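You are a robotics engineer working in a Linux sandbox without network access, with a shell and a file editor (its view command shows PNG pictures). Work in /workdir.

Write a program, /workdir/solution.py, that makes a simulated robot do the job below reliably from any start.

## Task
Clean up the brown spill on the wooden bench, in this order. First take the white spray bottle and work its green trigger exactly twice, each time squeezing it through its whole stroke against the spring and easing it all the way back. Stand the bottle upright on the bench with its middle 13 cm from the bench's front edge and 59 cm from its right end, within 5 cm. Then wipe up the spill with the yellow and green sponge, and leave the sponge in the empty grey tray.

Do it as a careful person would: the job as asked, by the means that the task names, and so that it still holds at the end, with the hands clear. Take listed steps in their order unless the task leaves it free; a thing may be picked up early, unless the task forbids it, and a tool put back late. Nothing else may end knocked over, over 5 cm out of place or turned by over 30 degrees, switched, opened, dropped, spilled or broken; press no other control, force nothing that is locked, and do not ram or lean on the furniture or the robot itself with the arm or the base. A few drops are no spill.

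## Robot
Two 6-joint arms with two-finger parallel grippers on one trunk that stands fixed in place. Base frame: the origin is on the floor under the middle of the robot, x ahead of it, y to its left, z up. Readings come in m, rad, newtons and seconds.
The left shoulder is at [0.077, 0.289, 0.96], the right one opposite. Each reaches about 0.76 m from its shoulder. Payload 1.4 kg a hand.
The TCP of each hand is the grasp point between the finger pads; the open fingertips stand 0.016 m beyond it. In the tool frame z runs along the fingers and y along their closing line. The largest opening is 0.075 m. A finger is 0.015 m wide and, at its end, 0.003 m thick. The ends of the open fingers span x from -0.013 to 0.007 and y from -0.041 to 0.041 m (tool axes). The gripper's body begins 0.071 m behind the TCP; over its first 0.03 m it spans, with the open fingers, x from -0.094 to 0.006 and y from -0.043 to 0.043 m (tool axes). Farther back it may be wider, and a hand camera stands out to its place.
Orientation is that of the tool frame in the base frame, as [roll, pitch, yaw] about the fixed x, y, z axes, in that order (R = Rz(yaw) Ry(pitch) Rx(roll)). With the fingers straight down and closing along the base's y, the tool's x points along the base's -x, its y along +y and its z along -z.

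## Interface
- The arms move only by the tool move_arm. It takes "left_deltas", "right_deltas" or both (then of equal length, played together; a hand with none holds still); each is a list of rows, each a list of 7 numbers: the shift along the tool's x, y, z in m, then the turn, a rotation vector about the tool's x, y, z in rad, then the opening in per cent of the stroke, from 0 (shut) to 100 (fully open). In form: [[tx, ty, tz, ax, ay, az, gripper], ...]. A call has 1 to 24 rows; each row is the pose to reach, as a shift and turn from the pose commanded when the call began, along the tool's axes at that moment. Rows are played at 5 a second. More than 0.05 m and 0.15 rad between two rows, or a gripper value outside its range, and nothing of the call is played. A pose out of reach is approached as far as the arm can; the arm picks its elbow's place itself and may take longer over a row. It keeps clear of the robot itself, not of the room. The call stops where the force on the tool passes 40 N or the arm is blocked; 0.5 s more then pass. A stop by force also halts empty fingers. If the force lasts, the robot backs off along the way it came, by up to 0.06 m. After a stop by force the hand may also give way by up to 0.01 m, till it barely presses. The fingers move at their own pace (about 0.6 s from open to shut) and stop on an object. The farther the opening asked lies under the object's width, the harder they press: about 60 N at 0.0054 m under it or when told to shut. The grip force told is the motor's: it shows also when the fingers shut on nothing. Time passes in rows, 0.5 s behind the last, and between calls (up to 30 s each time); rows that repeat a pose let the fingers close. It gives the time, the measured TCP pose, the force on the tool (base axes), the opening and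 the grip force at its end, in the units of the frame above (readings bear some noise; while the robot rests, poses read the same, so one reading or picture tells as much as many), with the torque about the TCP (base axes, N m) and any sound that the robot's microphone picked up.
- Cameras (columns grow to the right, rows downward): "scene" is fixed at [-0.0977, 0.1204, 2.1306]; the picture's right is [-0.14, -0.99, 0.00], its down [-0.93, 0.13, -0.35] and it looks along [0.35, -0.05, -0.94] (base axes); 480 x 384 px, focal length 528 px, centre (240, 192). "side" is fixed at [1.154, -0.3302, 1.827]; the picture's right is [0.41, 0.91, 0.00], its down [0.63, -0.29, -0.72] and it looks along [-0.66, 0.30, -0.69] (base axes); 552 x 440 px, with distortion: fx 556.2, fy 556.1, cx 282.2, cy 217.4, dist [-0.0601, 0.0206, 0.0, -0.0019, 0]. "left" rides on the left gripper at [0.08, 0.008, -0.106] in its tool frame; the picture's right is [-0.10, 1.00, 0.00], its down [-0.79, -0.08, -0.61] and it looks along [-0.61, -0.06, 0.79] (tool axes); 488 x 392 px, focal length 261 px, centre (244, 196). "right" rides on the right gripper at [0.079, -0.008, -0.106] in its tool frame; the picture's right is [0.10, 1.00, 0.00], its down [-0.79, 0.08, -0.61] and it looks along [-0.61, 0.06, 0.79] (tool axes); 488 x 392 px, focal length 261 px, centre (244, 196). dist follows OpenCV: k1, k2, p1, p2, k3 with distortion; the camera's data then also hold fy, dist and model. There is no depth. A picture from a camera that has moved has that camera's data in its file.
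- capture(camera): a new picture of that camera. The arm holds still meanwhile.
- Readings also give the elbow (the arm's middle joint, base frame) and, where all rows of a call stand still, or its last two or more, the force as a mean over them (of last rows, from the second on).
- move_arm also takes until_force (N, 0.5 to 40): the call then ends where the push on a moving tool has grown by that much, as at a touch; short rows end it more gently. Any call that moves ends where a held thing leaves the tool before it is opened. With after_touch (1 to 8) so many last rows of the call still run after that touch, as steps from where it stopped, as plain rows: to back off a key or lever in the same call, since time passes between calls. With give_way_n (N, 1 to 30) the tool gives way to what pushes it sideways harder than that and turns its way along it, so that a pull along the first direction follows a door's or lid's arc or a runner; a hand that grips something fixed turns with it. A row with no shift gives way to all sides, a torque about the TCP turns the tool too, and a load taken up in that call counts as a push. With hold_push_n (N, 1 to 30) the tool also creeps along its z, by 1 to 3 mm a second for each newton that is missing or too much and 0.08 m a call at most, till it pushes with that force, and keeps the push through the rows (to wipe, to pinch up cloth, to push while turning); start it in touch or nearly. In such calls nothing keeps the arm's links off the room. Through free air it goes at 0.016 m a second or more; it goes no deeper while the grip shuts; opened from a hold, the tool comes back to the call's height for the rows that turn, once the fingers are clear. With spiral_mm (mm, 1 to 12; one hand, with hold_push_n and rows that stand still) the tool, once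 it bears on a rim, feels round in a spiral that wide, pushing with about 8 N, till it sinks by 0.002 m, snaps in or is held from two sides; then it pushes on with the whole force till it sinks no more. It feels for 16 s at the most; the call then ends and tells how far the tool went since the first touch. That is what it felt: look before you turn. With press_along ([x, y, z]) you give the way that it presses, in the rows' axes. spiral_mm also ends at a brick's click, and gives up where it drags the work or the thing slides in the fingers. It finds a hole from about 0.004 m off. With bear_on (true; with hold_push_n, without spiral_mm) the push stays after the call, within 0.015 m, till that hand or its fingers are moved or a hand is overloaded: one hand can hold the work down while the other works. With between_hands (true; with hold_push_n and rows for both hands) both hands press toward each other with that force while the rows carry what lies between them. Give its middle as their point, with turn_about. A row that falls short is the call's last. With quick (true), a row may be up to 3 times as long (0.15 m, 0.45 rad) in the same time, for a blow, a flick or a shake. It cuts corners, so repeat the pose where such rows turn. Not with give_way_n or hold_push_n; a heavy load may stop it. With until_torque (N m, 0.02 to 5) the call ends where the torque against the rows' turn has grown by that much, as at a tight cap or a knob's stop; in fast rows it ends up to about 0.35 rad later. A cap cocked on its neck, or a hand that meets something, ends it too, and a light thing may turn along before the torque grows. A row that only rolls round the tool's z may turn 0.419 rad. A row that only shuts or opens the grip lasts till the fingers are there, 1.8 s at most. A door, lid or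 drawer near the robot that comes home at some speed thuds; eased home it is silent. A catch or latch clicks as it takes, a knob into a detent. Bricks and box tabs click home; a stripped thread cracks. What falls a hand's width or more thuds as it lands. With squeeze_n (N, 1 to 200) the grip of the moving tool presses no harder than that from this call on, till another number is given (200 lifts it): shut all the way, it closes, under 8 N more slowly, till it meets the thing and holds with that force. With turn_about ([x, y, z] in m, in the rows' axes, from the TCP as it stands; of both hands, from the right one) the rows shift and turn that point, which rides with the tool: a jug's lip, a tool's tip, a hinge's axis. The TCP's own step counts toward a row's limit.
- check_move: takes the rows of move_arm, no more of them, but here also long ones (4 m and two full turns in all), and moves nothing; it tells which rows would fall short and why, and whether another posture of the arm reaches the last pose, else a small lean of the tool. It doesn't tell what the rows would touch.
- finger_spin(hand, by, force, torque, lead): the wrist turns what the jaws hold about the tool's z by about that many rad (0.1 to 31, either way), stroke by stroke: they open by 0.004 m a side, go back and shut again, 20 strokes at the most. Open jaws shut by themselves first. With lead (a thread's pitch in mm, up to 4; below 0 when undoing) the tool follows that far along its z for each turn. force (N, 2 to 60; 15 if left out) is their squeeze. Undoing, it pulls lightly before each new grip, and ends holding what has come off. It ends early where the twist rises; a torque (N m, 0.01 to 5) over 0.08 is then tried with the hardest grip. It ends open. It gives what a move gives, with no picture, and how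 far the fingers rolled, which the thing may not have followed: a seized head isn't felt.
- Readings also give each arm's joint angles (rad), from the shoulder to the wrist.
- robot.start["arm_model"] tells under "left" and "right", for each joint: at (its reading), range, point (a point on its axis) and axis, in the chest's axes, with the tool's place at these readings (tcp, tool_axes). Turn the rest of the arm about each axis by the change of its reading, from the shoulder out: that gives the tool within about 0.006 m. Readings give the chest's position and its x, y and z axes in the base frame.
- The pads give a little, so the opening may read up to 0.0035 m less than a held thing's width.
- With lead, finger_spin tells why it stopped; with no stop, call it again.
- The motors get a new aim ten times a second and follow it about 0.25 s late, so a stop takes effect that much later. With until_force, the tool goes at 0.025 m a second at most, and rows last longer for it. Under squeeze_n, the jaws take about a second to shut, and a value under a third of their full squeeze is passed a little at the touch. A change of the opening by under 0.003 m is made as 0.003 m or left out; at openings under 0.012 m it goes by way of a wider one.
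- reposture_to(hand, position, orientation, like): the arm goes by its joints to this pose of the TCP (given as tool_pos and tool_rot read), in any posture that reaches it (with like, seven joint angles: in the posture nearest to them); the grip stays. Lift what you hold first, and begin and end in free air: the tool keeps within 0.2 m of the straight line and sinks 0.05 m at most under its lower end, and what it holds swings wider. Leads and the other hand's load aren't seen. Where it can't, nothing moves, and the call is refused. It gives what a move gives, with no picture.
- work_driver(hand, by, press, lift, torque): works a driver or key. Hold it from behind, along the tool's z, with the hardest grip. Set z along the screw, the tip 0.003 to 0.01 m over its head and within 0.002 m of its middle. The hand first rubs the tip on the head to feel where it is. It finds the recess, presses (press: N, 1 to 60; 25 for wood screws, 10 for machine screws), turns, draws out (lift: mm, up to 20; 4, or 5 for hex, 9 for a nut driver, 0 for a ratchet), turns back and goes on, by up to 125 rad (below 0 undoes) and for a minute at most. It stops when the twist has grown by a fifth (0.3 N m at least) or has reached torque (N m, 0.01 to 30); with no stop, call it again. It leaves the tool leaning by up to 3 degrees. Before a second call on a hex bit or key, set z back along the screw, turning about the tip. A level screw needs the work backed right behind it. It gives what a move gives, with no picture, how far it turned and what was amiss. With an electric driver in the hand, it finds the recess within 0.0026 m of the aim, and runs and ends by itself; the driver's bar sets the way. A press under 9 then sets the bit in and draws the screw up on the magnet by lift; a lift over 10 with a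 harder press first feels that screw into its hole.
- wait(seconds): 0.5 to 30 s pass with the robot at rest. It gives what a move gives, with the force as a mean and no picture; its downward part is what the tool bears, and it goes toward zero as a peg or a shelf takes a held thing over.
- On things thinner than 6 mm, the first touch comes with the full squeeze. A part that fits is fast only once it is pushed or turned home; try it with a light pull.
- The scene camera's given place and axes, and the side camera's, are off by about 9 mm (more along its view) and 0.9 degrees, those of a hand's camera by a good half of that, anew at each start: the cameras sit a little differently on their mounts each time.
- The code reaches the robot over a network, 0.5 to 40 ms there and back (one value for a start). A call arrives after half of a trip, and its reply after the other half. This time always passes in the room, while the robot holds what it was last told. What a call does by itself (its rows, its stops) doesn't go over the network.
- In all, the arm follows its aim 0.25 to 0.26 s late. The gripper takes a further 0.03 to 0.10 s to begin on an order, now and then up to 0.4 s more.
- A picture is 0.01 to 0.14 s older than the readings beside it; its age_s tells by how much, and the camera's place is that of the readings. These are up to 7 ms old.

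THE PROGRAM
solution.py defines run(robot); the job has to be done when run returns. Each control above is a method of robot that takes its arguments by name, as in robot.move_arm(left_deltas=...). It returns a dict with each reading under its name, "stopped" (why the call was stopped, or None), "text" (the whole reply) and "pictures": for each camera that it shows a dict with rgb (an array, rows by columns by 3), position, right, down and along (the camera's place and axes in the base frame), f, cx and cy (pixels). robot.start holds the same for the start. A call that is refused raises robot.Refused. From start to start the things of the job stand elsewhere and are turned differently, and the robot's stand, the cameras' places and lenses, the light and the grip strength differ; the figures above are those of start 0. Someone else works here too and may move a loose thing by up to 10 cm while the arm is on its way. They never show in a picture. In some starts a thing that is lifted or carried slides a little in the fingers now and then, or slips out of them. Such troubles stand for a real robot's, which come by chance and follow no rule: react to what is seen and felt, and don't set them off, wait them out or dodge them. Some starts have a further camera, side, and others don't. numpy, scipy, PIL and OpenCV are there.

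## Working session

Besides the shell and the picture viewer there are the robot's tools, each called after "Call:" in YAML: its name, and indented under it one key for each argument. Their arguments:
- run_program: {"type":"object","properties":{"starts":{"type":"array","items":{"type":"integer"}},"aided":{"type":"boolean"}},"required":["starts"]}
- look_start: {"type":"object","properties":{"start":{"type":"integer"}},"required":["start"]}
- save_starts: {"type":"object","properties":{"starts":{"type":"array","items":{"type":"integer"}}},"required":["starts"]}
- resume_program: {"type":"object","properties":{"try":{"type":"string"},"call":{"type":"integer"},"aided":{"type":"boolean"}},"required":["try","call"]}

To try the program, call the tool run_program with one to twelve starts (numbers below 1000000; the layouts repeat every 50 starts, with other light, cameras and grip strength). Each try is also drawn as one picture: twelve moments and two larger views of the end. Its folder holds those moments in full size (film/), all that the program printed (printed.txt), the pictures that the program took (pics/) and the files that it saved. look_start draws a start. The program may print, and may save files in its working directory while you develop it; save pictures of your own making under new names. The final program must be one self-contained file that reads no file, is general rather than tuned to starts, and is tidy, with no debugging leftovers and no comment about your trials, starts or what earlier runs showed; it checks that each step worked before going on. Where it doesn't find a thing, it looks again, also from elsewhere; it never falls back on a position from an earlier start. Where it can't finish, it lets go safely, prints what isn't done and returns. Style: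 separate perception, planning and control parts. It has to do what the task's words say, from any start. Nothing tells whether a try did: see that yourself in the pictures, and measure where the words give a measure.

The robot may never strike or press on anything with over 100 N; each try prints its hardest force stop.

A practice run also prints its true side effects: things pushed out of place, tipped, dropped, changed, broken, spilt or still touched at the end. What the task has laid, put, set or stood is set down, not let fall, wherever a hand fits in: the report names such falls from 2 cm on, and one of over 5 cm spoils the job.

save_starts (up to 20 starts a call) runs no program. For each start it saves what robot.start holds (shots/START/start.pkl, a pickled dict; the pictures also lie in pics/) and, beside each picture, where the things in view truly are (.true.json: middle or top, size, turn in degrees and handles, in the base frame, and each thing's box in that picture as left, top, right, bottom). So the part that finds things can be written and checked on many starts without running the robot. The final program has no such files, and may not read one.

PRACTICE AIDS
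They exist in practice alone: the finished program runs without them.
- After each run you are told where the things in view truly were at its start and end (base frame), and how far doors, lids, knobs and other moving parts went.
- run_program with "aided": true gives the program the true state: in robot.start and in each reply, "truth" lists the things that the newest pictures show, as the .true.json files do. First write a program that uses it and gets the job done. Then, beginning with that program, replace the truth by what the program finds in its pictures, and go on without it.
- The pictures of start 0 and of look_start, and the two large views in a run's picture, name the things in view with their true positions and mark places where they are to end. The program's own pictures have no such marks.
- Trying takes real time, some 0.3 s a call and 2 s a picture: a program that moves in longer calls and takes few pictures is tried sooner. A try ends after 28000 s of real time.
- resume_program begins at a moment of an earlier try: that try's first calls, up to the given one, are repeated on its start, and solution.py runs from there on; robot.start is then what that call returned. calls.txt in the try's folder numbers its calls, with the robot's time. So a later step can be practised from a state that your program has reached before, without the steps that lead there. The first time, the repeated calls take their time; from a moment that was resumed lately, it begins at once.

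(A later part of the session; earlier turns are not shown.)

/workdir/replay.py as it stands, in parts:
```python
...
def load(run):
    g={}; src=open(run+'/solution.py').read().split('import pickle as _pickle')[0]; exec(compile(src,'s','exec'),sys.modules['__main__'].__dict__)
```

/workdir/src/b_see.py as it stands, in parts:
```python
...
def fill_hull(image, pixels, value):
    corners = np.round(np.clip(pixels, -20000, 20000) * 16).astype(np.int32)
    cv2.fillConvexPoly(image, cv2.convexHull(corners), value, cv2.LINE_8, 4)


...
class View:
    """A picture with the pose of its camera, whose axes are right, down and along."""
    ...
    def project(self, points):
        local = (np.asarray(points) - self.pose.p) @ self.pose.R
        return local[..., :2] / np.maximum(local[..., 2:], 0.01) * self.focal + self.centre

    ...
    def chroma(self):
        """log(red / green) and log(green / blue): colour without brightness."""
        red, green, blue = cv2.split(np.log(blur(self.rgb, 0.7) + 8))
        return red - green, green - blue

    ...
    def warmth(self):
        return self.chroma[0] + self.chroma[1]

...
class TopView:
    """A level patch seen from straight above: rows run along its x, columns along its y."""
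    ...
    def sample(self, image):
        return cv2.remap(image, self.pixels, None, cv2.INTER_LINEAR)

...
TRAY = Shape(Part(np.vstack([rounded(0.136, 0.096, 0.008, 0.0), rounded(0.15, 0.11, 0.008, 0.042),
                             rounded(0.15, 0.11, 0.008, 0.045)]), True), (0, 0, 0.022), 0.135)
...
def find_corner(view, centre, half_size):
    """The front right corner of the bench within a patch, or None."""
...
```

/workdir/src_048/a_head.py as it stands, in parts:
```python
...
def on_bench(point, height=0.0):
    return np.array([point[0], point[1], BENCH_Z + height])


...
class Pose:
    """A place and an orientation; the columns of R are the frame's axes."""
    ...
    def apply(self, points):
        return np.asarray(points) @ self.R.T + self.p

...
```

```bash
cd /workdir && cat src/d_ctl.py; cat devwrap.py
```

```text
# ======================================================================================
# Control
# ======================================================================================


class Link:
    """The robot, with its hands and its newest readings."""

    def __init__(self, robot):
        self.robot = robot
        self.readings = robot.start
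        self.hands = Hand(self, "left"), Hand(self, "right")

    def call(self, name, **arguments):
        try:
            reply = getattr(self.robot, name)(**arguments)
        except self.robot.Refused as refusal:
            raise Trouble(f"the robot refused {name}: {refusal}") from refusal
        if "left_tool_pos" in reply:
            self.readings = reply
        return reply

    def heard(self, sound):
        """Whether the microphone picked this up during the last move."""
        return sound in str(self.readings.get("heard"))


class Hand:
    """One arm with its gripper and camera. It keeps track of the pose it has commanded."""

    ROWS_PER_CALL = 24

    def __init__(self, link, name):
        start = link.readings
        self.link, self.name = link, name
        chest = Pose(np.array(start["chest position"]), np.array(start["chest axes"]).T)
        self.arm = Kinematics(start["arm_model"][name], chest)
        self.camera = HandCamera(start["pictures"][name], self.pose_as_read)
        self.command, self.aimed_angles, self.load = self.pose_as_read, self.angles, 0.0
        self.opening = MAX_OPENING
        self.calibrate(start["pictures"][name])

    def reading(self, what):
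        return self.link.readings[f"{self.name}_{what}"]

    @property
    def width(self):
        return self.reading("gripper_width")

    @property
    def angles(self):
        return np.array(self.reading("joint angles"))[self.arm.joints]

    @property
    def pose_as_read(self):
        axes = Rotation.from_euler("xyz", self.reading("tool_rot")).as_matrix()
        return Pose(np.array(self.reading("tool_pos")), axes)

    @property
    def pose(self):
        """The reading, corrected for the joints' offsets."""
        true, read = self.arm.forward(self.angles)[0], self.arm.as_read(self.angles)[0]
        return true @ read.inverse() @ self.pose_as_read

    @property
    def aim(self):
        return self.arm.forward(self.aimed_angles)[0]

    def calibrate(self, picture):
        self.camera.calibrate(picture)
        seen = misalignment(self.camera.view(picture, self.pose_as_read, self.width))
        if seen:
            self.arm.learn(self.angles, *seen)

    def look(self, calibrate=False):
        picture = self.link.call("capture", camera=self.name)["pictures"][self.name]
        if calibrate:
            self.calibrate(picture)
        return self.camera.view(picture, self.pose, self.width)

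    def move(self, goal, speed=0.2, load=None, opening=None):
        """Go to a pose, braced for a downward load; the opening changes halfway."""
        distance, angle = self.aim.gap(goal)
        load = self.load if load is None else load
        effort = distance + 0.3 * angle + 0.005 * abs(load - self.load)
        self.travel([(goal, load, int(np.ceil(7 * effort / speed)) + 1)], opening)

    def travel(self, legs, opening=None):
        """Go through legs (goal, load, number of rows), easing in and out of each."""
        path, loads = [self.aimed_angles], [self.load]
        for goal, load, count in legs:
            shares = np.linspace(0, 1, count + 1)[1:]
            shares = 0.2 * shares + 0.4 * (1 - np.cos(np.pi * shares))
            path += self.arm.path(path[-1], goal, shares)
            loads += list(loads[-1] + shares * (load - loads[-1]))
        steps, previous = [], self.command
        for row, (angles, load) in enumerate(zip(path[1:], loads[1:]), 1):
            width = self.opening if opening is None or 2 * row < len(path) else opening
            command = self.arm.as_read(self.arm.braced(angles, load))[0]
            distance, angle = previous.gap(command)
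            count = int(max(distance / 0.045, angle / 0.135)) + 1
            steps += [(previous.towards(command, (i + 1) / count), width) for i in range(count)]
            previous = command
        self.aimed_angles, self.load = path[-1], loads[-1]
        for first in range(0, len(steps), self.ROWS_PER_CALL):
            self.play(steps[first:first + self.ROWS_PER_CALL])

    def play(self, steps, **options):
        """Send one call of commanded poses, each with its opening."""
        rows = []
        for command, opening in steps:
            local = self.command.inverse() @ command
            per_cent = np.clip(100 * opening / MAX_OPENING, 0, 100)
            rows.append([float(value) for value in (*local.p, *turn_vector(local.R), per_cent)])
        before = [hand.pose_as_read for hand in self.link.hands]
        reply = self.link.call("move_arm", **{f"{self.name}_deltas": rows}, **options)
        self.command, self.opening = steps[-1]
        if reply["stopped"]:
            # A stop makes the measured pose the commanded one, for the resting hand too.
            for hand, pose in zip(self.link.hands, before):
                hand.command = pose
            self.load = 0.0
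            self.fall_back()
            raise Setback(reply["stopped"].split(";")[0])
        if "out of reach" in reply["text"]:
            self.fall_back()
            raise Shortfall(f"the {self.name} hand fell short")

    def fall_back(self):
        """Take the present pose for the one aimed at."""
        self.aimed_angles = self.angles
        bracing = self.arm.as_read(self.arm.braced(self.angles, self.load))[0]
        self.command = bracing if self.load else self.pose_as_read

    def settle(self, goal, tolerance):
        """Make up for the joints' friction, in free air."""
        for _ in range(3):
            pose, aim = self.pose, self.aim
            if norm(goal.p - pose.p) < tolerance:
                return
            if norm(goal.p - pose.p) > 0.035:
                raise Setback(f"the {self.name} hand is held up")
            self.move(Pose(aim.p + goal.p - pose.p, goal.R @ pose.R.T @ aim.R))

    def reach(self, goal, tolerance=0.0015, **options):
        self.move(goal, **options)
        self.settle(goal, tolerance)

    def set_opening(self, opening, step=MAX_OPENING, **options):
        """Work the fingers alone, by at most this step a row."""
        count = int(np.ceil(abs(opening - self.opening) / step - 1e-6))
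        openings = [*np.linspace(self.opening, opening, count + 1)[1:], opening, opening]
        self.play([(self.command, value) for value in openings], **options)

    def ease_open(self):
        """Let a spring push the slack fingers apart, which is slow and even, then open them."""
        if self.opening < MAX_OPENING:
            self.play([(self.command, self.opening)] * self.ROWS_PER_CALL, squeeze_n=1)
            self.set_opening(MAX_OPENING)

    def rise_to(self, height, **options):
        """Go straight up, unless the hand is that high over the bench already."""
        if self.aim.p[2] < BENCH_Z + height - 0.002:
            self.move(raised(self.arm, self.aim, height), **options)

    def scan(self, lookouts, detect, calibrate=False):
        """Look from one pose after another until the detector finds something; else None."""
        for pose in lookouts:
            with contextlib.suppress(Shortfall):
                self.move(pose)
            found = detect(self.look(calibrate))
            if found is not None:
                return found
        return None

    def search(self, lookouts, detect, what):
        """Scan from high up, which also serves to calibrate, for something that must be there."""
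        found = self.scan(lookouts, detect, calibrate=True)
        if found is None:
            raise Trouble(f"{what} was not found")
        return found




import pickle as _pickle, traceback as _tb
class _Rec:
    def __init__(s,robot): s._r=robot; s.start=robot.start; s.Refused=robot.Refused; s.log=[('start',{},dict(robot.start))]; s.notes=[]
    def __getattr__(s,n):
        def f(**k):
            rep=getattr(s._r,n)(**k); s.log.append((n,k,dict(rep)))
            if rep.get('stopped'): print('   #STOP',len(s.log)-1)
            for line in rep.get('text','').split('\n'):
                if not line.startswith(('stops so','stopped','heard: click','t:','left_','right_','chest','taken','left joints','right joints')): print('   #',len(s.log)-1,line[:200])
            return rep
        return f
def _truth(name):
    for n,k,r in _REC.log[::-1]:
        for t in r.get('truth') or []:
            if t['name']==name: return t
def _plain(x):
    if isinstance(x,Pose): return ('Pose',x.p,x.R)
    if isinstance(x,Sighting): return ('Sighting',x.pose.p,x.pose.R,x.overlap,x.evidence)
    if isinstance(x,View): return ('View',x.pose.p,x.pose.R,x.rgb.clip(0,255).astype(np.uint8),x.clear>0.5,x.focal,x.centre)
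    if isinstance(x,(list,tuple)): return [_plain(y) for y in x]
    return x if isinstance(x,(int,float,str,np.ndarray,type(None))) else str(type(x))
_depth=[0]
def _spy(name):
    f=globals()[name]
    def g(*a):
        _depth[0]+=1
        try: out=f(*a)
        finally: _depth[0]-=1
        if _depth[0]==0: _REC.notes.append((len(_REC.log)-1,name,_plain(a),_plain(out)))
        return out
    globals()[name]=g
for _n in ('catch_bottle','track_bottle','find_bottle','find_sponge','find_tray','find_stain','find_corner','track_tray','track_sponge','sponge_clings'): _spy(_n)
_run=run
def run(robot):
    global _REC
    np.set_printoptions(suppress=True,precision=4,linewidth=200)
    _REC=_Rec(robot)
    try: _run(_REC)
    except Exception: _tb.print_exc(file=__import__('sys').stdout)
    finally:
        for n,k,r in _REC.log[1:]:
            if 'pictures' in r: r['pictures']={c:{a:b for a,b in p.items() if a!='rgb'} for c,p in (r['pictures'] or {}).items()}
        _pickle.dump(_REC.log,open('log.pkl','wb')); _pickle.dump(_REC.notes,open('notes.pkl','wb'))
```

```bash
cd /workdir && cat src/e_job.py
```

```text
# ======================================================================================
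# The job
# ======================================================================================

PARKED = {"left": Pose.tool((0.28, 0.27, 1.06), 0, rad(70)),
          "right": Pose.tool((0.28, -0.50, 1.06), 0, rad(70))}
ATTEMPTS = 8


def park(hand):
    hand.move(PARKED[hand.name], opening=MAX_OPENING)


def persist(step, let_go):
    """Do a step; after a setback let go of everything and begin the step anew."""
    for attempt in range(ATTEMPTS):
        try:
            if attempt:
                let_go()
            return step()
        except Setback as setback:
            print(f"Setback: {setback}.")
    raise Trouble("there were too many setbacks")


# ---- The survey ----


def measure_corner(hand):
    """The bench's front right corner, from a far and a close look that agree.

    Each look counts most for the edge that it sees lengthwise.
    """
    far_lookouts = [Pose.tool((x, y, 1.05), rad(heading), rad(dip)) for x, y, heading, dip in (
        (0.36, -0.58, -60, 62), (0.40, -0.62, -75, 55), (0.30, -0.45, -45, 60),
        (0.42, -0.40, -65, 70), (0.25, -0.65, -30, 55))]
    for far in far_lookouts:
        hand.move(far)
        rough = find_corner(hand.look(calibrate=True), (0.4, -0.85), (0.25, 0.35))
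        if rough is None:
            continue
        for close in itertools.islice(corner_lookouts(hand.arm, rough), 2):
            hand.move(close)
            corner = find_corner(hand.look(calibrate=True), rough + (0.02, 0.02, 0), (0.13, 0.13))
            if corner is not None and norm(corner - rough) < 0.06:
                hand.move(far)
                return corner + (rough - corner) * (0.75, 0.25, 0)
    raise Trouble("the bench's front right corner was not found")


def survey(left, right):
    """Find the bench's edges and the spill."""
    for hand in (left, right):
        hand.move(Pose.tool((0.9 * hand.aim.p[0], hand.aim.p[1], 1.06), 0, rad(70)))
    front, right_end, _ = measure_corner(right)
    places = [on_bench((front + 0.13, y)) for y in (0.08, -0.02, 0.2)]
    stain = left.search(spill_lookouts(left.arm, places),
                        lambda view: find_spill(view, (front + 0.12, 0.05), (0.1, 0.3)),
                        "the spill")
    park(left)
    left.look(calibrate=True)
    return Site(front, right_end, stain.mean(0))


# ---- The bottle ----

GOAL_TOLERANCE = 0.02
TRIGGER_SQUEEZE = 30.0
BEYOND_SPRING = 17.0    # a grip force that only the trigger's stop can bear


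def close_in(hand, grip, bottle, standoffs, detect=track_bottle):
    """Approach a grip; at each distance look and correct until the hand is in line."""
    for standoff in standoffs:
        for _ in range(3):
            ready = standing_off(hand.arm, grip.on(bottle), standoff)
            hand.reach(ready, speed=0.12, opening=grip.opening)
            seen = detect(hand.look(), bottle)
            if seen is None:
                raise Setback("the bottle is not where it was")
            shift, swing = grip.on(bottle).gap(grip.on(seen.pose))
            bottle, detect = seen.pose, track_bottle
            if shift < standoff / 4 and swing < rad(12):
                break
        else:
            raise Setback("the hand does not get in line with the bottle")
    hand.reach(grip.on(bottle), speed=0.08)


def draw_back(hand):
    """Take the open fingers away from the bottle, as far as the arm has room."""
    distances = STANDOFF * np.array([1.0, 0.7, 0.4, 0.0])
    hand.move(standing_off(hand.arm, hand.aim, *distances), speed=0.1, load=0.0)


class BottleWork:
    """The right hand holds and moves the bottle; the left hand works its trigger."""

    def __init__(self, left, right, site):
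        self.pincher, self.holder, self.site = left, right, site
        self.spraying = site.spraying(right.arm)
        self.planner = TurnPlanner(right.arm, self.spraying.p)
        self.grip = None            # while the right hand is at the bottle
        self.grip_height = None     # over the bench, while it holds the bottle
        self.pinching = False       # while the left hand is at the bottle
        self.strokes = 0
        self.failures = collections.Counter()       # of each grip, since one last took hold

    @property
    def promising_grips(self):
        return [grip for grip in GRIPS if self.failures[grip] < 2]

    def spray(self):
        """Take the bottle, aim it at the spill and make the strokes that are still due."""
        if self.strokes < STROKES:
            self.take_for_spraying()
            self.carry_to(self.spraying)
            self.close_in_on_trigger()
            while self.strokes < STROKES:
                self.stroke()
            self.leave_trigger()

    def stand_at_goal(self):
        """Set the bottle down at its place, and move it again until it is seen to stand there."""
        arm, stand = self.holder.arm, None
        for _ in range(4):
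            if self.grip:
                stand = easiest_stand(arm, self.grip, self.site.goal)
                self.carry_to(stand)
                self.release()
            bottle = self.locate(stand)
            if norm(on_bench(bottle.apply(BOTTLE_MIDDLE)) - self.site.goal) < GOAL_TOLERANCE:
                return park(self.holder)
            self.take(safest_grip(arm, bottle, self.promising_grips), bottle)
        raise Trouble("the bottle does not stay at its place")

    def let_go(self):
        """Leave the bottle standing where it is, from any state."""
        if self.pinching:
            self.leave_trigger()
        if self.grip:
            self.release()

    def locate(self, guess=None):
        """The standing bottle, confirmed by a close look."""
        hand = self.holder
        for attempt in range(6):
            if guess is None:
                guess = hand.search(bottle_lookouts(hand.arm, self.site), find_bottle,
                                    "the standing bottle").pose
            close_ups = list(itertools.islice(bottle_close_ups(hand.arm, guess), 1 + attempt // 2))
            if not close_ups:
                raise Trouble("the bottle is out of reach")
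            hand.move(close_ups[-1])
            seen = find_bottle(hand.look(calibrate=True))
            if seen is None:
                guess = None
                continue
            distance = norm(seen.pose.apply(COLLAR) - guess.apply(COLLAR))
            if distance < 0.045 and abs(wrap(seen.pose.heading - guess.heading)) < rad(20):
                return seen.pose
            guess = seen.pose
        raise Trouble("the bottle could not be seen clearly")

    def take_for_spraying(self):
        """Get hold of the bottle's head from behind, standing it down turned where need be."""
        stand = None
        for _ in range(5):
            bottle = self.locate(stand)
            grip, stand = self.planner.next_step(bottle, self.promising_grips)
            self.take(grip, bottle)
            if stand is None:
                return
            if norm((stand.p - bottle.p)[:2]) < 0.015:
                self.turn_to(stand.heading)
            else:
                self.carry_to(stand)
            self.release()
        raise Trouble("the bottle could not be turned to the hand")

    def take(self, grip, bottle):
        hand = self.holder
        self.failures[grip] += 1
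        hand.move(raised(hand.arm, standing_off(hand.arm, grip.on(bottle), STANDOFF), OVER_BOTTLE))
        self.grip = grip
        close_in(hand, grip, bottle, (STANDOFF, 0.035))
        hand.set_opening(grip.width + 0.012)
        hand.set_opening(0.0, step=0.004)
        self.grip_height = hand.pose.p[2] - BENCH_Z
        self.check_hold()
        self.failures.clear()
        hand.move(hand.aim, speed=0.08, load=0.5 * pause_in_carry(hand.arm, hand.aim)[1])

    def check_hold(self):
        if abs(self.holder.width - self.grip.width) > 0.005:
            raise Setback("the bottle is not held properly")

    def at_grip_height(self, tool):
        return Pose(on_bench(tool.p, self.grip_height), tool.R)

    def hop(self, tool):
        """Lift the bottle, carry it a short way and let it sink to a pause, all in one call."""
        hand, lift = self.holder, CARRY_HEIGHT * UP
        hand.travel([(self.at_grip_height(hand.aim).shifted(lift), BOTTLE_WEIGHT, 5),
                     (tool.shifted(lift), BOTTLE_WEIGHT, 14),
                     (*pause_in_carry(hand.arm, tool), 5)])
        self.check_hold()

    def carry_to(self, stand):
        hand = self.holder
        start, goal = self.at_grip_height(hand.aim), self.at_grip_height(self.grip.on(stand))
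        distance, angle = start.gap(goal)
        shares = np.linspace(0, 1, int((distance + 0.3 * angle) / 0.33) + 2)[1:-1]
        for tool in within_reach(hand.arm, [start.towards(goal, share) for share in shares]):
            self.hop(tool)
        self.hop(goal)
        error = goal.p - self.at_grip_height(hand.pose).p
        if norm(error) > 0.012:
            self.hop(goal.shifted(error))

    def turn_to(self, heading):
        """Turn the bottle on its foot."""
        foot = (self.holder.aim @ self.grip.tool.inverse()).p
        tool = self.grip.on(Pose.upright(foot, heading))
        self.holder.move(self.at_grip_height(tool), speed=0.1)
        self.check_hold()

    def release(self):
        """Lower the bottle onto the bench if the fingers hold it, open them and draw back."""
        hand = self.holder
        if self.grip_height and hand.width > EMPTY:
            down = self.at_grip_height(Pose(hand.pose.p, hand.aim.R))
            hand.move(down, speed=0.05, load=0.6 * hand.load)
            hand.move(down.shifted(-0.002 * UP), speed=0.06, load=0.0)
        self.grip_height = None
        hand.set_opening(self.grip.opening, step=0.005)
        draw_back(hand)
        hand.rise_to(OVER_BOTTLE, opening=MAX_OPENING)
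        self.grip = None

    def close_in_on_trigger(self):
        bottle = self.holder.pose @ self.grip.tool.inverse()
        ready = standing_off(self.pincher.arm, PINCH.on(bottle), 0.085)
        self.pincher.move(aside(self.pincher.arm, ready))
        self.pinching = True
        close_in(self.pincher, PINCH, bottle, (0.085, 0.05, 0.025), catch_bottle)

    def stroke(self):
        """Squeeze the trigger past its click until its stop is felt, and ease it back."""
        hand = self.pincher
        self.check_hold()
        try:
            hand.set_opening(0.036, squeeze_n=TRIGGER_SQUEEZE)
        finally:
            whole = hand.link.heard("click") and hand.reading("finger_force") > BEYOND_SPRING
            self.strokes += whole
        hand.ease_open()
        if not whole:
            raise Setback("the trigger did not reach the end of its stroke")
        if hand.width < 0.069:
            raise Setback("the trigger is not free")

    def leave_trigger(self):
        hand = self.pincher
        hand.ease_open()
        draw_back(hand)
        self.pinching = False
        hand.move(aside(hand.arm, hand.aim))
        park(hand)


# ---- The sponge ----


class SpongeWork:
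    """The left hand wipes with the sponge and lays it in the tray; the right hand looks on."""

    def __init__(self, left, right, site):
        self.hand, self.watcher, self.site = left, right, site
        self.stain = self.tray = None
        self.tray_steady = False    # once two searches have found it at the same place
        self.engaged = False        # while the hand is low at the sponge
        self.bench_error = 0.0      # how much higher than it is the hand sees the bench

    @property
    def holding(self):
        return self.hand.opening == 0 and self.hand.width > EMPTY

    def wipe(self):
        """Wipe until no stain is seen any more."""
        if self.stain is None:
            self.measure_stain()
        self.take(self.locate_sponge(self.site.spill + (-0.04, 0.2, 0)).pose)
        remains = self.stain
        for _ in range(4):
            self.scrub(remains)
            remains = self.remaining_stain()
            if remains is None:
                return
        raise Trouble("some of the spill does not come off")

    def put_away(self):
        """Lay the sponge in the tray, again until it is seen to lie there."""
        last_place = self.site.spill + (0, 0.15, 0)
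        for _ in range(4):
            if self.holding:
                self.lay_in_tray()
                last_place = self.tray.p
            sponge = self.locate_sponge(last_place)
            if lies_in_tray(sponge, self.tray):
                return park(self.hand)
            self.take(sponge.pose)
            if leans(sponge.pose):
                self.hand.rise_to(0.13, speed=0.1)
                raise Setback("the sponge was leaning on the tray")
        raise Trouble("the sponge does not stay in the tray")

    def let_go(self):
        """Leave the sponge lying beside the spill, or where it has slipped to."""
        if self.holding:
            tool = self.tool_for(beside_spill(self.hand.arm, self.site))
            self.hand.rise_to(SPONGE_GRIP[2] + OVER_RIM, load=0.0)
            self.hand.move(Pose(np.append(tool.p[:2], self.hand.aim.p[2]), tool.R), speed=0.15)
            self.set_down(tool)
        if self.engaged:
            self.withdraw()

    def measure_stain(self):
        """See the spill once more, from close by and with the hand that is to wipe it."""
        spill = self.site.spill
        self.stain = self.hand.search(close_ups(self.hand.arm, spill),
                                      lambda view: find_spill(view, spill, (0.08, 0.1)),
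                                      "the spill")
        self.site.spill = self.stain.mean(0)

    def locate(self, detect, what, place):
        """A close sighting of a thing on the bench that agrees with the look before it."""
        hand, last = self.hand, None
        for _ in range(6):
            last = last or hand.search(bench_lookouts(hand.arm, place), detect, what)
            lookouts = itertools.islice(close_ups(hand.arm, last.pose.p), 3)
            seen = hand.scan(lookouts, detect)
            if seen and norm(seen.pose.p - last.pose.p) < 0.04:
                return seen
            last = seen
        raise Trouble(f"{what} could not be seen clearly")

    def locate_sponge(self, place):
        """Find the tray first, as it may hide part of the sponge, and then the sponge."""
        front = self.site.front
        tray_place = self.tray.p if self.tray else self.site.spill + (-0.04, 0.33, 0)
        tray = self.locate(lambda view: find_tray(view, front), "the tray", tray_place).pose
        self.tray_steady = self.tray is not None and norm(on_bench(tray.p) - self.tray.p) < 0.015
        self.tray = Pose.upright(on_bench(tray.p), tray.heading)
        return self.locate(lambda view: find_sponge(view, front, self.tray), "the sponge", place)

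    def tool_for(self, sponge, load=0.0):
        tool = sponge_tool(self.hand.arm, sponge.shifted(self.bench_error * UP), load)
        if tool is None:
            raise Trouble("the left hand cannot take the sponge to its place")
        return tool

    def take(self, sponge):
        hand = self.hand
        self.engaged, self.bench_error = True, 0.0
        heading = sponge_approach(hand.arm, sponge)
        for standoff in (0.08, 0.04):
            tool = self.tool_for(sponge_to_hand(sponge, heading))
            ready = nearest_in_reach(hand.arm, [tool.backed(standoff), tool.backed(0.7 * standoff)])
            hand.reach(ready, tolerance=0.003, speed=0.15)
            seen = track_sponge(hand.look(), sponge, self.tray)
            if seen is None or norm(seen.pose.p - sponge.p) > standoff / 3:
                raise Setback("the sponge is not where it was")
            sponge = seen.pose
        self.close_on(self.tool_for(sponge_to_hand(sponge, heading)))
        self.bench_error = np.clip(hand.pose.p[2] - SPONGE_GRIP[2] - BENCH_Z, -0.012, 0.012)
        hand.move(hand.aim.shifted(HOVER * UP), speed=0.1)
        self.check_hold()

    def close_on(self, tool):
        """Grip the sponge, and again a little lower if the fingers pinch only its top."""
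        hand = self.hand
        for depth in (0.0, 0.004, 0.008):
            if depth:
                hand.set_opening(MAX_OPENING, step=0.006)
            hand.reach(tool.shifted(-depth * UP), tolerance=0.003, speed=0.08)
            hand.set_opening(0.0, squeeze_n=SPONGE_SQUEEZE)
            if hand.width > SPONGE_WELL_HELD:
                return

    def check_hold(self):
        if not self.holding:
            raise Setback("the sponge is not in the hand")

    def scrub(self, remains):
        hand = self.hand
        path = [self.tool_for(pose, -WIPING_PUSH)
                for pose in wiping_path(hand.arm, self.stain, remains)]
        hand.move(path[0].shifted(HOVER * UP), speed=0.15)
        hand.move(path[0], speed=0.08, load=-WIPING_PUSH)
        for tool in path[1:]:
            hand.move(tool, speed=0.14)
        hand.move(hand.aim.shifted(HOVER * UP), speed=0.1, load=0.0)
        hand.move(self.tool_for(beside_spill(hand.arm, self.site)).shifted(HOVER * UP), speed=0.15)
        self.check_hold()

    def remaining_stain(self):
        """The points of the spill that the right hand's camera still sees, or None."""
        def inspect(view):
            patches, share_seen = find_stain(view, self.site.spill, (0.075, 0.08))
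            return patches if share_seen > 0.9 else None

        lookouts = spill_lookouts(self.watcher.arm, [self.site.spill - (0, 0.04, 0)])
        patches = self.watcher.search(lookouts, inspect, "a clear view of the spill")
        park(self.watcher)
        return np.vstack(patches) if patches else None

    def lay_in_tray(self):
        """Carry the sponge low, lift it to the rim, correct by a look and let it down."""
        hand = self.hand
        inside = way_into_tray(hand.arm, self.tray.shifted(self.bench_error * UP))[-1]
        before = standing_off(hand.arm, inside.shifted(OVER_RIM * UP), 0.04, 0.02, 0.0)
        halfway = hand.aim.towards(before, max(1 - 0.16 / norm(before.p - hand.aim.p), 0.0))
        hand.move(Pose(np.append(halfway.p[:2], before.p[2]), halfway.R), speed=0.15)
        hand.reach(before, tolerance=0.003, speed=0.15)
        seen = track_tray(hand.look(), self.tray, self.site.front)
        if seen:
            self.tray = Pose.upright(on_bench(seen.pose.p), seen.pose.heading)
        elif not self.tray_steady:
            raise Setback("the tray is not where it was")
        above, *way, inside = way_into_tray(hand.arm, self.tray.shifted(self.bench_error * UP))
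        hand.reach(above, tolerance=0.003, speed=0.1)
        self.check_hold()
        for tool in way:
            hand.move(tool, speed=0.06)
        self.set_down(inside)
        self.withdraw()

    def set_down(self, tool):
        """Lay the sponge down and let go; foam that clings to a fingertip is slid off it."""
        hand = self.hand
        hand.move(tool, speed=0.06)
        hand.move(tool, speed=0.06, load=-1.0)
        hand.set_opening(MAX_OPENING, step=0.006)
        hand.link.call("wait", seconds=1.0)
        for slide in (-0.02, 0.02, -0.03, 0.03):
            hand.rise_to(0.1, speed=0.08, load=0.0)
            if not sponge_clings(hand.look(), hand.pose, self.tray):
                return
            print("The sponge clings to a finger.")
            hand.move(tool, speed=0.06)
            hand.move(tool.shifted(slide * along(heading_of(tool.R[:, 2]))), speed=0.06)

    def withdraw(self):
        hand = self.hand
        if hand.opening < MAX_OPENING:
            hand.set_opening(MAX_OPENING, step=0.006)
        hand.rise_to(0.1, speed=0.08, load=0.0)
        hand.rise_to(0.18)
        self.engaged = False


def run(robot):
    left, right = Link(robot).hands
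    undone = ["spraying twice", "standing the bottle at its place", "wiping up the spill",
              "leaving the sponge in the tray"]
    work = None
    try:
        site = persist(lambda: survey(left, right), lambda: None)
        bottle, sponge = BottleWork(left, right, site), SpongeWork(left, right, site)
        for work, step in ((bottle, bottle.spray), (bottle, bottle.stand_at_goal),
                           (sponge, sponge.wipe), (sponge, sponge.put_away)):
            persist(step, work.let_go)
            undone.pop(0)
        print("The job is done.")
    except Trouble as trouble:
        print(f"Giving up: {trouble}. Not done: {', '.join(undone)}.")
        for _ in range(3 if work else 0):
            with contextlib.suppress(Trouble):
                return work.let_go()
```

```bash
cd /workdir && cat lib.py | head -30; ls runs | tail -30; cat t61.py; cat nv.py
```

```text
import pickle,glob,time,sys,os
src=''.join(open('/workdir/src/'+f).read() for f in ['a_head.py','b_see.py','c_plan.py','d_ctl.py'])
exec(compile(src,'all_src','exec'))
np.set_printoptions(suppress=True,precision=4,linewidth=200)
def tool_of(rd,h):
    return Pose(np.array(rd[h+'_tool_pos']),Rotation.from_euler('xyz',rd[h+'_tool_rot']).as_matrix())
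TW=[]
def views(run):
    """yield (index, hand, view, truth-dict, tool)"""
    log=pickle.load(open(run+'/log.pkl','rb')); st=log[0][2]; rd=st
    cams={h:HandCamera(st['pictures'][h],tool_of(st,h)) for h in ('left','right')}
    for h in cams: cams[h].calibrate(st['pictures'][h],tool_of(st,h))
    truth={}
    for n,k,r in log:
        for t in r.get('truth') or []: truth.setdefault(t['name'],t)
    out=[]
    for i,(n,k,r) in enumerate(log):
        if 'left_tool_pos' in r: rd=r
        for t in r.get('truth') or []: truth[t['name']]=t
        if n=='capture' and k['camera'] in cams:
            h=k['camera']; pic=r['pictures'][h]
            if rd[h+'_gripper_width']>0.074 and rd[h+'_tool_pos'][2]>0.97: cams[h].calibrate(pic,tool_of(rd,h))
            tool=tool_of(rd,h)@cams[h].twist; TW.append((h,np.round(np.degrees(turn_vector(cams[h].twist.R)),1)))
            out.append((i,h,cams[h].view(pic,tool,rd[h+'_gripper_width']),dict(truth),tool))
    return out
def true_bottle(t):
    b=t['spray bottle']; hd=rad(b['yaw']+180)
    return Pose.upright(np.array(b['centre'])-0.005*along(hd)-[0,0,0.135],hd)
def true_sponge(t):
    c=np.array(t['sponge']['corners']); d=c[1]-c[0]
052_start232
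053_start232
054_start232
055_start232
056_start232
057_start232
058_start238
059_start232
060_start238
061_start231
062_start231
063_start238
064_start232
065_start238
066_start231
067_start232
068_start238
069_start231
070_start2264
070_start2265
070_start2266
070_start2267
070_start2268
070_start2269
070_start2270
070_start2271
070_start2272
070_start2273
070_start2274
070_start2277
from lib import *
import glob
def unview(v):
    V=View({'rgb':v[3],'f':v[5],'cx':v[6][0]+.5,'cy':v[6][1]+.5},Pose(v[1],v[2])); V.clear=v[4].astype(np.float32); return V
rows=[]
for d in sorted(glob.glob('runs/0[47][0568]_start*')+glob.glob('runs/03[5678]_start*')):
    try: notes=pickle.load(open(d+'/notes.pkl','rb'))
    except Exception: continue
    n=[x for x in notes if x[1]=='find_tray' and x[3]]
    if len(n)<2: continue
    i,_,a,o=n[1]; V=unview(a[0]); P=Pose(o[1],o[2])
    m=np.zeros(V.clear.shape,np.uint8); fill_hull(m,V.project(P.apply(TRAY.parts.corners)),1)
    ins=cv2.erode(m,np.ones((11,11)))>0; ring=(cv2.dilate(m,np.ones((25,25)))>0)&(cv2.dilate(m,np.ones((3,3)))==0)&(V.clear>.5)
    w=V.warmth
    rows.append((d[5:],o[3],*np.percentile(w[ins],[3,50,97]),*np.percentile(w[ring],[3,20,50,90]),V.grey[ins].mean(),V.grey[ring].mean()))
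rows.sort(key=lambda r:r[3])
for r in rows[:7]+rows[45:48]+rows[-7:]: print(r[0],np.round(r[1:],2))
"""nv.py run out ncols scale [from [to]] : montage of the program's looks with the fits drawn in"""
from lib import *
import json
run,out,n,sc=sys.argv[1],sys.argv[2],int(sys.argv[3]),float(sys.argv[4])
lo=int(sys.argv[5]) if len(sys.argv)>5 else 0; hi=int(sys.argv[6]) if len(sys.argv)>6 else 10**6
def unview(v):
    V=View({'rgb':v[3],'f':v[5],'cx':v[6][0]+.5,'cy':v[6][1]+.5},Pose(v[1],v[2])); V.clear=v[4].astype(np.float32); return V
notes=pickle.load(open(run+'/notes.pkl','rb')); log=pickle.load(open(run+'/log.pkl','rb'))
ims=[]
for i,name,a,o in notes:
    if not lo<=i<=hi: continue
    V=unview(a[0]); img=V.rgb[...,::-1].clip(0,255).astype(np.uint8).copy(); txt=f'{i} {name}'
    t={x['name']:x for x in log[i][2].get('truth') or []}
    if isinstance(o,tuple) and o[0]=='Sighting':
        P=Pose(o[1],o[2]); sh={'find_sponge':SPONGE,'track_sponge':SPONGE,'find_tray':TRAY,'track_tray':TRAY}.get(name,BOTTLE); overlay(V,sh,P,img)
        txt+=f' o={o[3]:.2f} e={o[4]*1e4:.1f}'
        s=f'{i} {name} {np.round(P.apply(sh.centre),3)} h={np.degrees(P.heading):.0f} lean={np.degrees(P.lean):.1f} o={o[3]:.2f} e={o[4]*1e4:.1f}'
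        if sh is BOTTLE and 'spray bottle trigger' in t:
            s+=f' pivot err {np.round(1000*(P.apply((0.0362,0,0.248))-t["spray bottle trigger"]["pivot"]))}'
            if 'spray bottle' in t: s+=f' dh={np.degrees(wrap(P.heading-rad(t["spray bottle"]["yaw"]+180))):.0f} tilt={t["spray bottle"]["tilt"]}'
        if sh is SPONGE and 'sponge' in t: s+=f' err {np.round(1000*(P.apply(sh.centre)-t["sponge"]["centre"]))}'
        if sh is TRAY and 'fittings tray' in t: s+=f' err {np.round(1000*(P.apply(sh.centre)-t["fittings tray"]["centre"]))}'
        print(s)
    elif name=='find_corner' and o is not None:
        cv2.circle(img,tuple(V.project(o).astype(int)),5,(0,0,255),1); print(i,name,o)
    elif name=='find_stain':
        for p in o[0]:
            for q in V.project(p)[::3].astype(int): cv2.circle(img,tuple(q),0,(255,0,255),-1)
        print(i,name,[(len(p),np.round(p.mean(0)[:2],3)) for p in o[0]][:4],round(o[1],2))
    else: print(i,name,o); txt+=' NONE'
    img=cv2.resize(img,None,fx=sc,fy=sc,interpolation=cv2.INTER_AREA if sc<1 else cv2.INTER_CUBIC); cv2.putText(img,txt,(5,img.shape[0]-8),0,0.55,(0,255,255),2); ims.append(img)
H=max(i.shape[0] for i in ims); W=max(i.shape[1] for i in ims); ims=[cv2.copyMakeBorder(i,0,H-i.shape[0],0,W-i.shape[1],0) for i in ims]
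while len(ims)%n: ims.append(ims[0]*0)
cv2.imwrite(out,np.vstack([np.hstack(ims[i:i+n]) for i in range(0,len(ims),n)]))
```

```bash
cd /workdir && cp -r src src_070 && cat > t63.py <<'EOF'
from lib import *
import glob
def unview(v,d=0):
    V=View({'rgb':v[3],'f':v[5],'cx':v[6][0]+.5,'cy':v[6][1]+.5},Pose(v[1],v[2])); V.rgb=np.float32(v[3])*np.float32([np.exp(d/2),1,np.exp(-d/2)]); V.clear=v[4].astype(np.float32); return V
ims=[]
for run in sys.argv[1].split(','):
    notes=pickle.load(open('runs/'+run+'/notes.pkl','rb'))
    for i,name,a,o in notes:
        if name!='find_corner': continue
        row=[]
        for d in (0,0.05,0.1):
            V=unview(a[0],d)
            r=find_corner(V,np.array(a[1],float),np.array(a[2],float))
            print(run,i,d,r, 'hist',np.histogram(V.warmth[V.clear>.5],np.arange(-0.2,0.61,0.05))[0]//500)
            if d==0: row.append(V.rgb[...,::-1].clip(0,255).astype(np.uint8))
            row.append(np.dstack([255*(V.warmth>0.12)*np.clip(V.brightness,0,1)]*3).astype(np.uint8))
        ims.append(np.hstack(row))
H=max(i.shape[0] for i in ims); W=max(i.shape[1] for i in ims); ims=[cv2.copyMakeBorder(i,0,H-i.shape[0],0,W-i.shape[1],0) for i in ims]
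cv2.imwrite('v/c63.png',cv2.resize(np.vstack(ims),None,fx=0.6,fy=0.6,interpolation=cv2.INTER_AREA))
EOF
python t63.py 070_start2264,070_start2274
```

```text
070_start2264 4 0 [ 0.364 -0.85   0.72 ] hist [ 0  1 12 27 10 59  8 13 15 40 31  7  2  0  0  0]
070_start2264 4 0.05 None hist [ 0  0  2 13 27 10 58  8 13 15 41 29  7  1  0  0]
070_start2264 4 0.1 None hist [ 0  0  0  3 13 27 10 58  9 14 14 42 27  6  1  0]
070_start2264 6 0 [ 0.364 -0.854  0.72 ] hist [ 0  0 26  5  3 71  5  8  6 43 52  8  0  0  0  0]
070_start2264 6 0.05 None hist [ 0  0  0 26  5  4 71  6  8  6 45 50  7  0  0  0]
070_start2264 6 0.1 None hist [ 0  0  0  0 26  5  5 71  7  7  6 47 48  6  0  0]
070_start2274 4 0 [ 0.42  -0.798  0.72 ] hist [ 0  0  2 23  8 55 21  8 13 35 37  8  3  0  0  0]
070_start2274 4 0.05 None hist [ 0  0  0  3 23  8 60 15 10 12 38 35  7  3  0  0]
070_start2274 4 0.1 None hist [ 0  0  0  0  5 23  8 64 10 12 11 41 32  6  2  0]
070_start2274 6 0 [ 0.418 -0.798  0.72 ] hist [ 0  0  4 25  3 50 21  7 10 51 42  5  0  0  0  0]
070_start2274 6 0.05 None hist [ 0  0  0  7 22  2 54 17  8 10 52 39  5  0  0  0]
070_start2274 6 0.1 None hist [ 0  0  0  0 11 18  3 59 12  9 11 54 36  5  0  0]
```

View /workdir/v/c63.png

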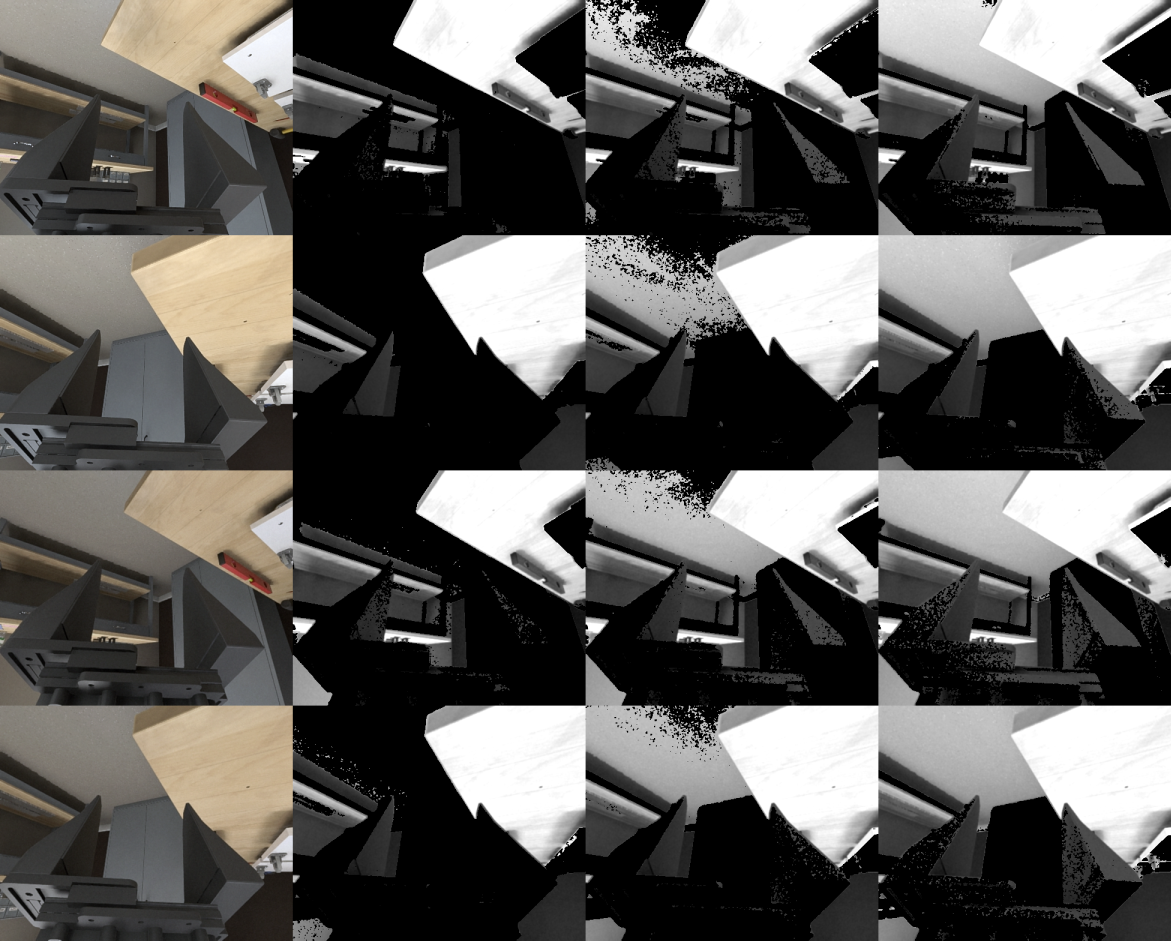

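```bash
cd /workdir && cat > t64.py <<'EOF'
from lib import *
import glob
from multiprocessing import Pool
def unview(v,d=0):
    V=View({'rgb':v[3],'f':v[5],'cx':v[6][0]+.5,'cy':v[6][1]+.5},Pose(v[1],v[2])); V.rgb=np.float32(v[3])*np.float32([np.exp(d/2),1,np.exp(-d/2)]); V.clear=v[4].astype(np.float32); return V
def job(d):
    try: notes=pickle.load(open(d+'/notes.pkl','rb'))
    except Exception: return []
    rows=[]
    for i,name,a,o in notes:
        if name!='find_corner': continue
        if o is None: print(d,i,'NONE'); continue
        V=unview(a[0])
        ins=TopView(V,on_bench(o+(0.045,0.045,0)),(0.035,0.035)); out=TopView(V,on_bench(o+(0.03,-0.03,0)),(0.03,0.02))
        wi=ins.sample(V.warmth)[ins.seen]; wo=out.sample(V.warmth)[out.seen]
        li=ins.sample(V.brightness)[ins.seen]; lo=out.sample(V.brightness)[out.seen]
        if len(wi) and len(wo): rows.append((d[5:],i,*np.percentile(wi,[3,50]),*np.percentile(wo,[50,97]),np.median(lo)/np.median(li)))
    return rows
if __name__=='__main__':
    ds=sorted(glob.glob('runs/0[47][0568]_start*')+glob.glob('runs/03[25678]_start*')+glob.glob('runs/04[1-4]_start*'))
    with Pool(8) as p: rows=sum(p.map(job,ds),[])
    print(len(rows)); A=np.array([r[2:] for r in rows]); print(np.round(np.percentile(A,[0,2,10,50,90,98,100],axis=0),2))
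    for r in sorted(rows,key=lambda r:r[2])[:6]+sorted(rows,key=lambda r:-r[4])[:6]: print(r[:2],np.round(r[2:],2))
EOF
python t64.py
```

```text
218
[[0.16 0.22 0.05 0.06 0.59]
 [0.19 0.24 0.05 0.07 0.61]
 [0.21 0.25 0.06 0.07 0.65]
 [0.24 0.27 0.08 0.09 0.71]
 [0.26 0.29 0.09 0.11 0.79]
 [0.27 0.3  0.1  0.12 0.82]
 [0.28 0.31 0.11 0.13 0.84]]
('070_start2271', 5) [0.16 0.22 0.06 0.07 0.71]
('038_start203', 4) [0.17 0.23 0.05 0.07 0.73]
('037_start133', 4) [0.19 0.23 0.06 0.07 0.71]
('035_start115', 4) [0.19 0.25 0.07 0.07 0.7 ]
('037_start138', 6) [0.19 0.23 0.05 0.06 0.71]
('035_start113', 5) [0.19 0.25 0.05 0.07 0.84]
('045_start216', 5) [0.28 0.3  0.11 0.12 0.71]
('070_start2277', 7) [0.28 0.31 0.11 0.13 0.67]
('070_start2277', 5) [0.26 0.3  0.11 0.13 0.77]
('070_start2272', 5) [0.27 0.31 0.11 0.12 0.73]
('045_start216', 7) [0.28 0.3  0.1  0.12 0.68]
('035_start157', 4) [0.26 0.29 0.1  0.12 0.75]
```

```bash
cd /workdir && cat > t65.py <<'EOF'
from lib import *
import glob
from multiprocessing import Pool
def unview(v,d=0):
    V=View({'rgb':v[3],'f':v[5],'cx':v[6][0]+.5,'cy':v[6][1]+.5},Pose(v[1],v[2])); V.rgb=np.float32(v[3])*np.float32([np.exp(d/2),1,np.exp(-d/2)]); V.clear=v[4].astype(np.float32); return V
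def job(d):
    try: notes=pickle.load(open(d+'/notes.pkl','rb'))
    except Exception: return []
    rows=[]
    for i,name,a,o in notes:
        if name not in('find_tray','track_tray') or not o: continue
        V=unview(a[0]); P=Pose(o[1],o[2])
        m=np.zeros(V.clear.shape,np.uint8); fill_hull(m,V.project(P.apply(TRAY.parts.corners)),1)
        ins=(cv2.erode(m,np.ones((11,11)))>0)&(V.clear>.5); ring=(cv2.dilate(m,np.ones((25,25)))>0)&(cv2.dilate(m,np.ones((3,3)))==0)&(V.clear>.5)
        w=V.warmth; wood=(w>0.16)&(w<0.5)&(V.rgb[...,1]>70)
        if ins.sum()<100: continue
        mw=np.median(w[wood])
        rows.append((d[5:],i,name,wood.sum(),mw,np.median(w[ring])-mw,np.percentile(w[ring],20)-mw,*(np.percentile(w[ins],[3,50,97])-mw),np.median(V.chroma[0][ins]-V.chroma[1][ins])))
    return rows
if __name__=='__main__':
    ds=sorted(glob.glob('runs/0[47][0568]_start*')+glob.glob('runs/03[25678]_start*')+glob.glob('runs/04[1-4]_start*'))
    with Pool(8) as p: rows=sum(p.map(job,ds),[])
    for nm in ('find_tray','track_tray'):
        A=np.array([r[3:] for r in rows if r[2]==nm]); print(nm,len(A)); print(np.round(np.percentile(A,[0,2,10,50,90,98,100],axis=0),2))
EOF
python t65.py
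```

```text
find_tray 468
[[55061.       0.21    -0.07    -0.17    -0.43    -0.38    -0.35    -0.03]
 [58692.86     0.24    -0.01    -0.05    -0.4     -0.38    -0.32    -0.03]
 [67675.4      0.27     0.      -0.03    -0.39    -0.37    -0.3     -0.02]
 [74082.       0.31     0.01    -0.02    -0.37    -0.34    -0.25    -0.01]
 [79990.2      0.33     0.02    -0.01    -0.36    -0.31    -0.16     0.  ]
 [83076.34     0.34     0.02    -0.      -0.35    -0.29    -0.08     0.01]
 [85427.       0.36     0.03     0.      -0.34    -0.27    -0.04     0.02]]
track_tray 105
[[38206.       0.23    -0.      -0.08    -0.39    -0.34    -0.26    -0.06]
 [40764.92     0.25     0.      -0.05    -0.39    -0.34    -0.24    -0.04]
 [56969.       0.26     0.01    -0.03    -0.37    -0.32    -0.22    -0.03]
 [70843.       0.3      0.02    -0.01    -0.35    -0.28    -0.17    -0.01]
 [78594.       0.33     0.03    -0.      -0.34    -0.23    -0.12    -0.01]
 [81891.68     0.34     0.05     0.      -0.33    -0.21    -0.09    -0.  ]
 [83670.       0.35     0.05     0.01    -0.31    -0.16    -0.06    -0.  ]]
```

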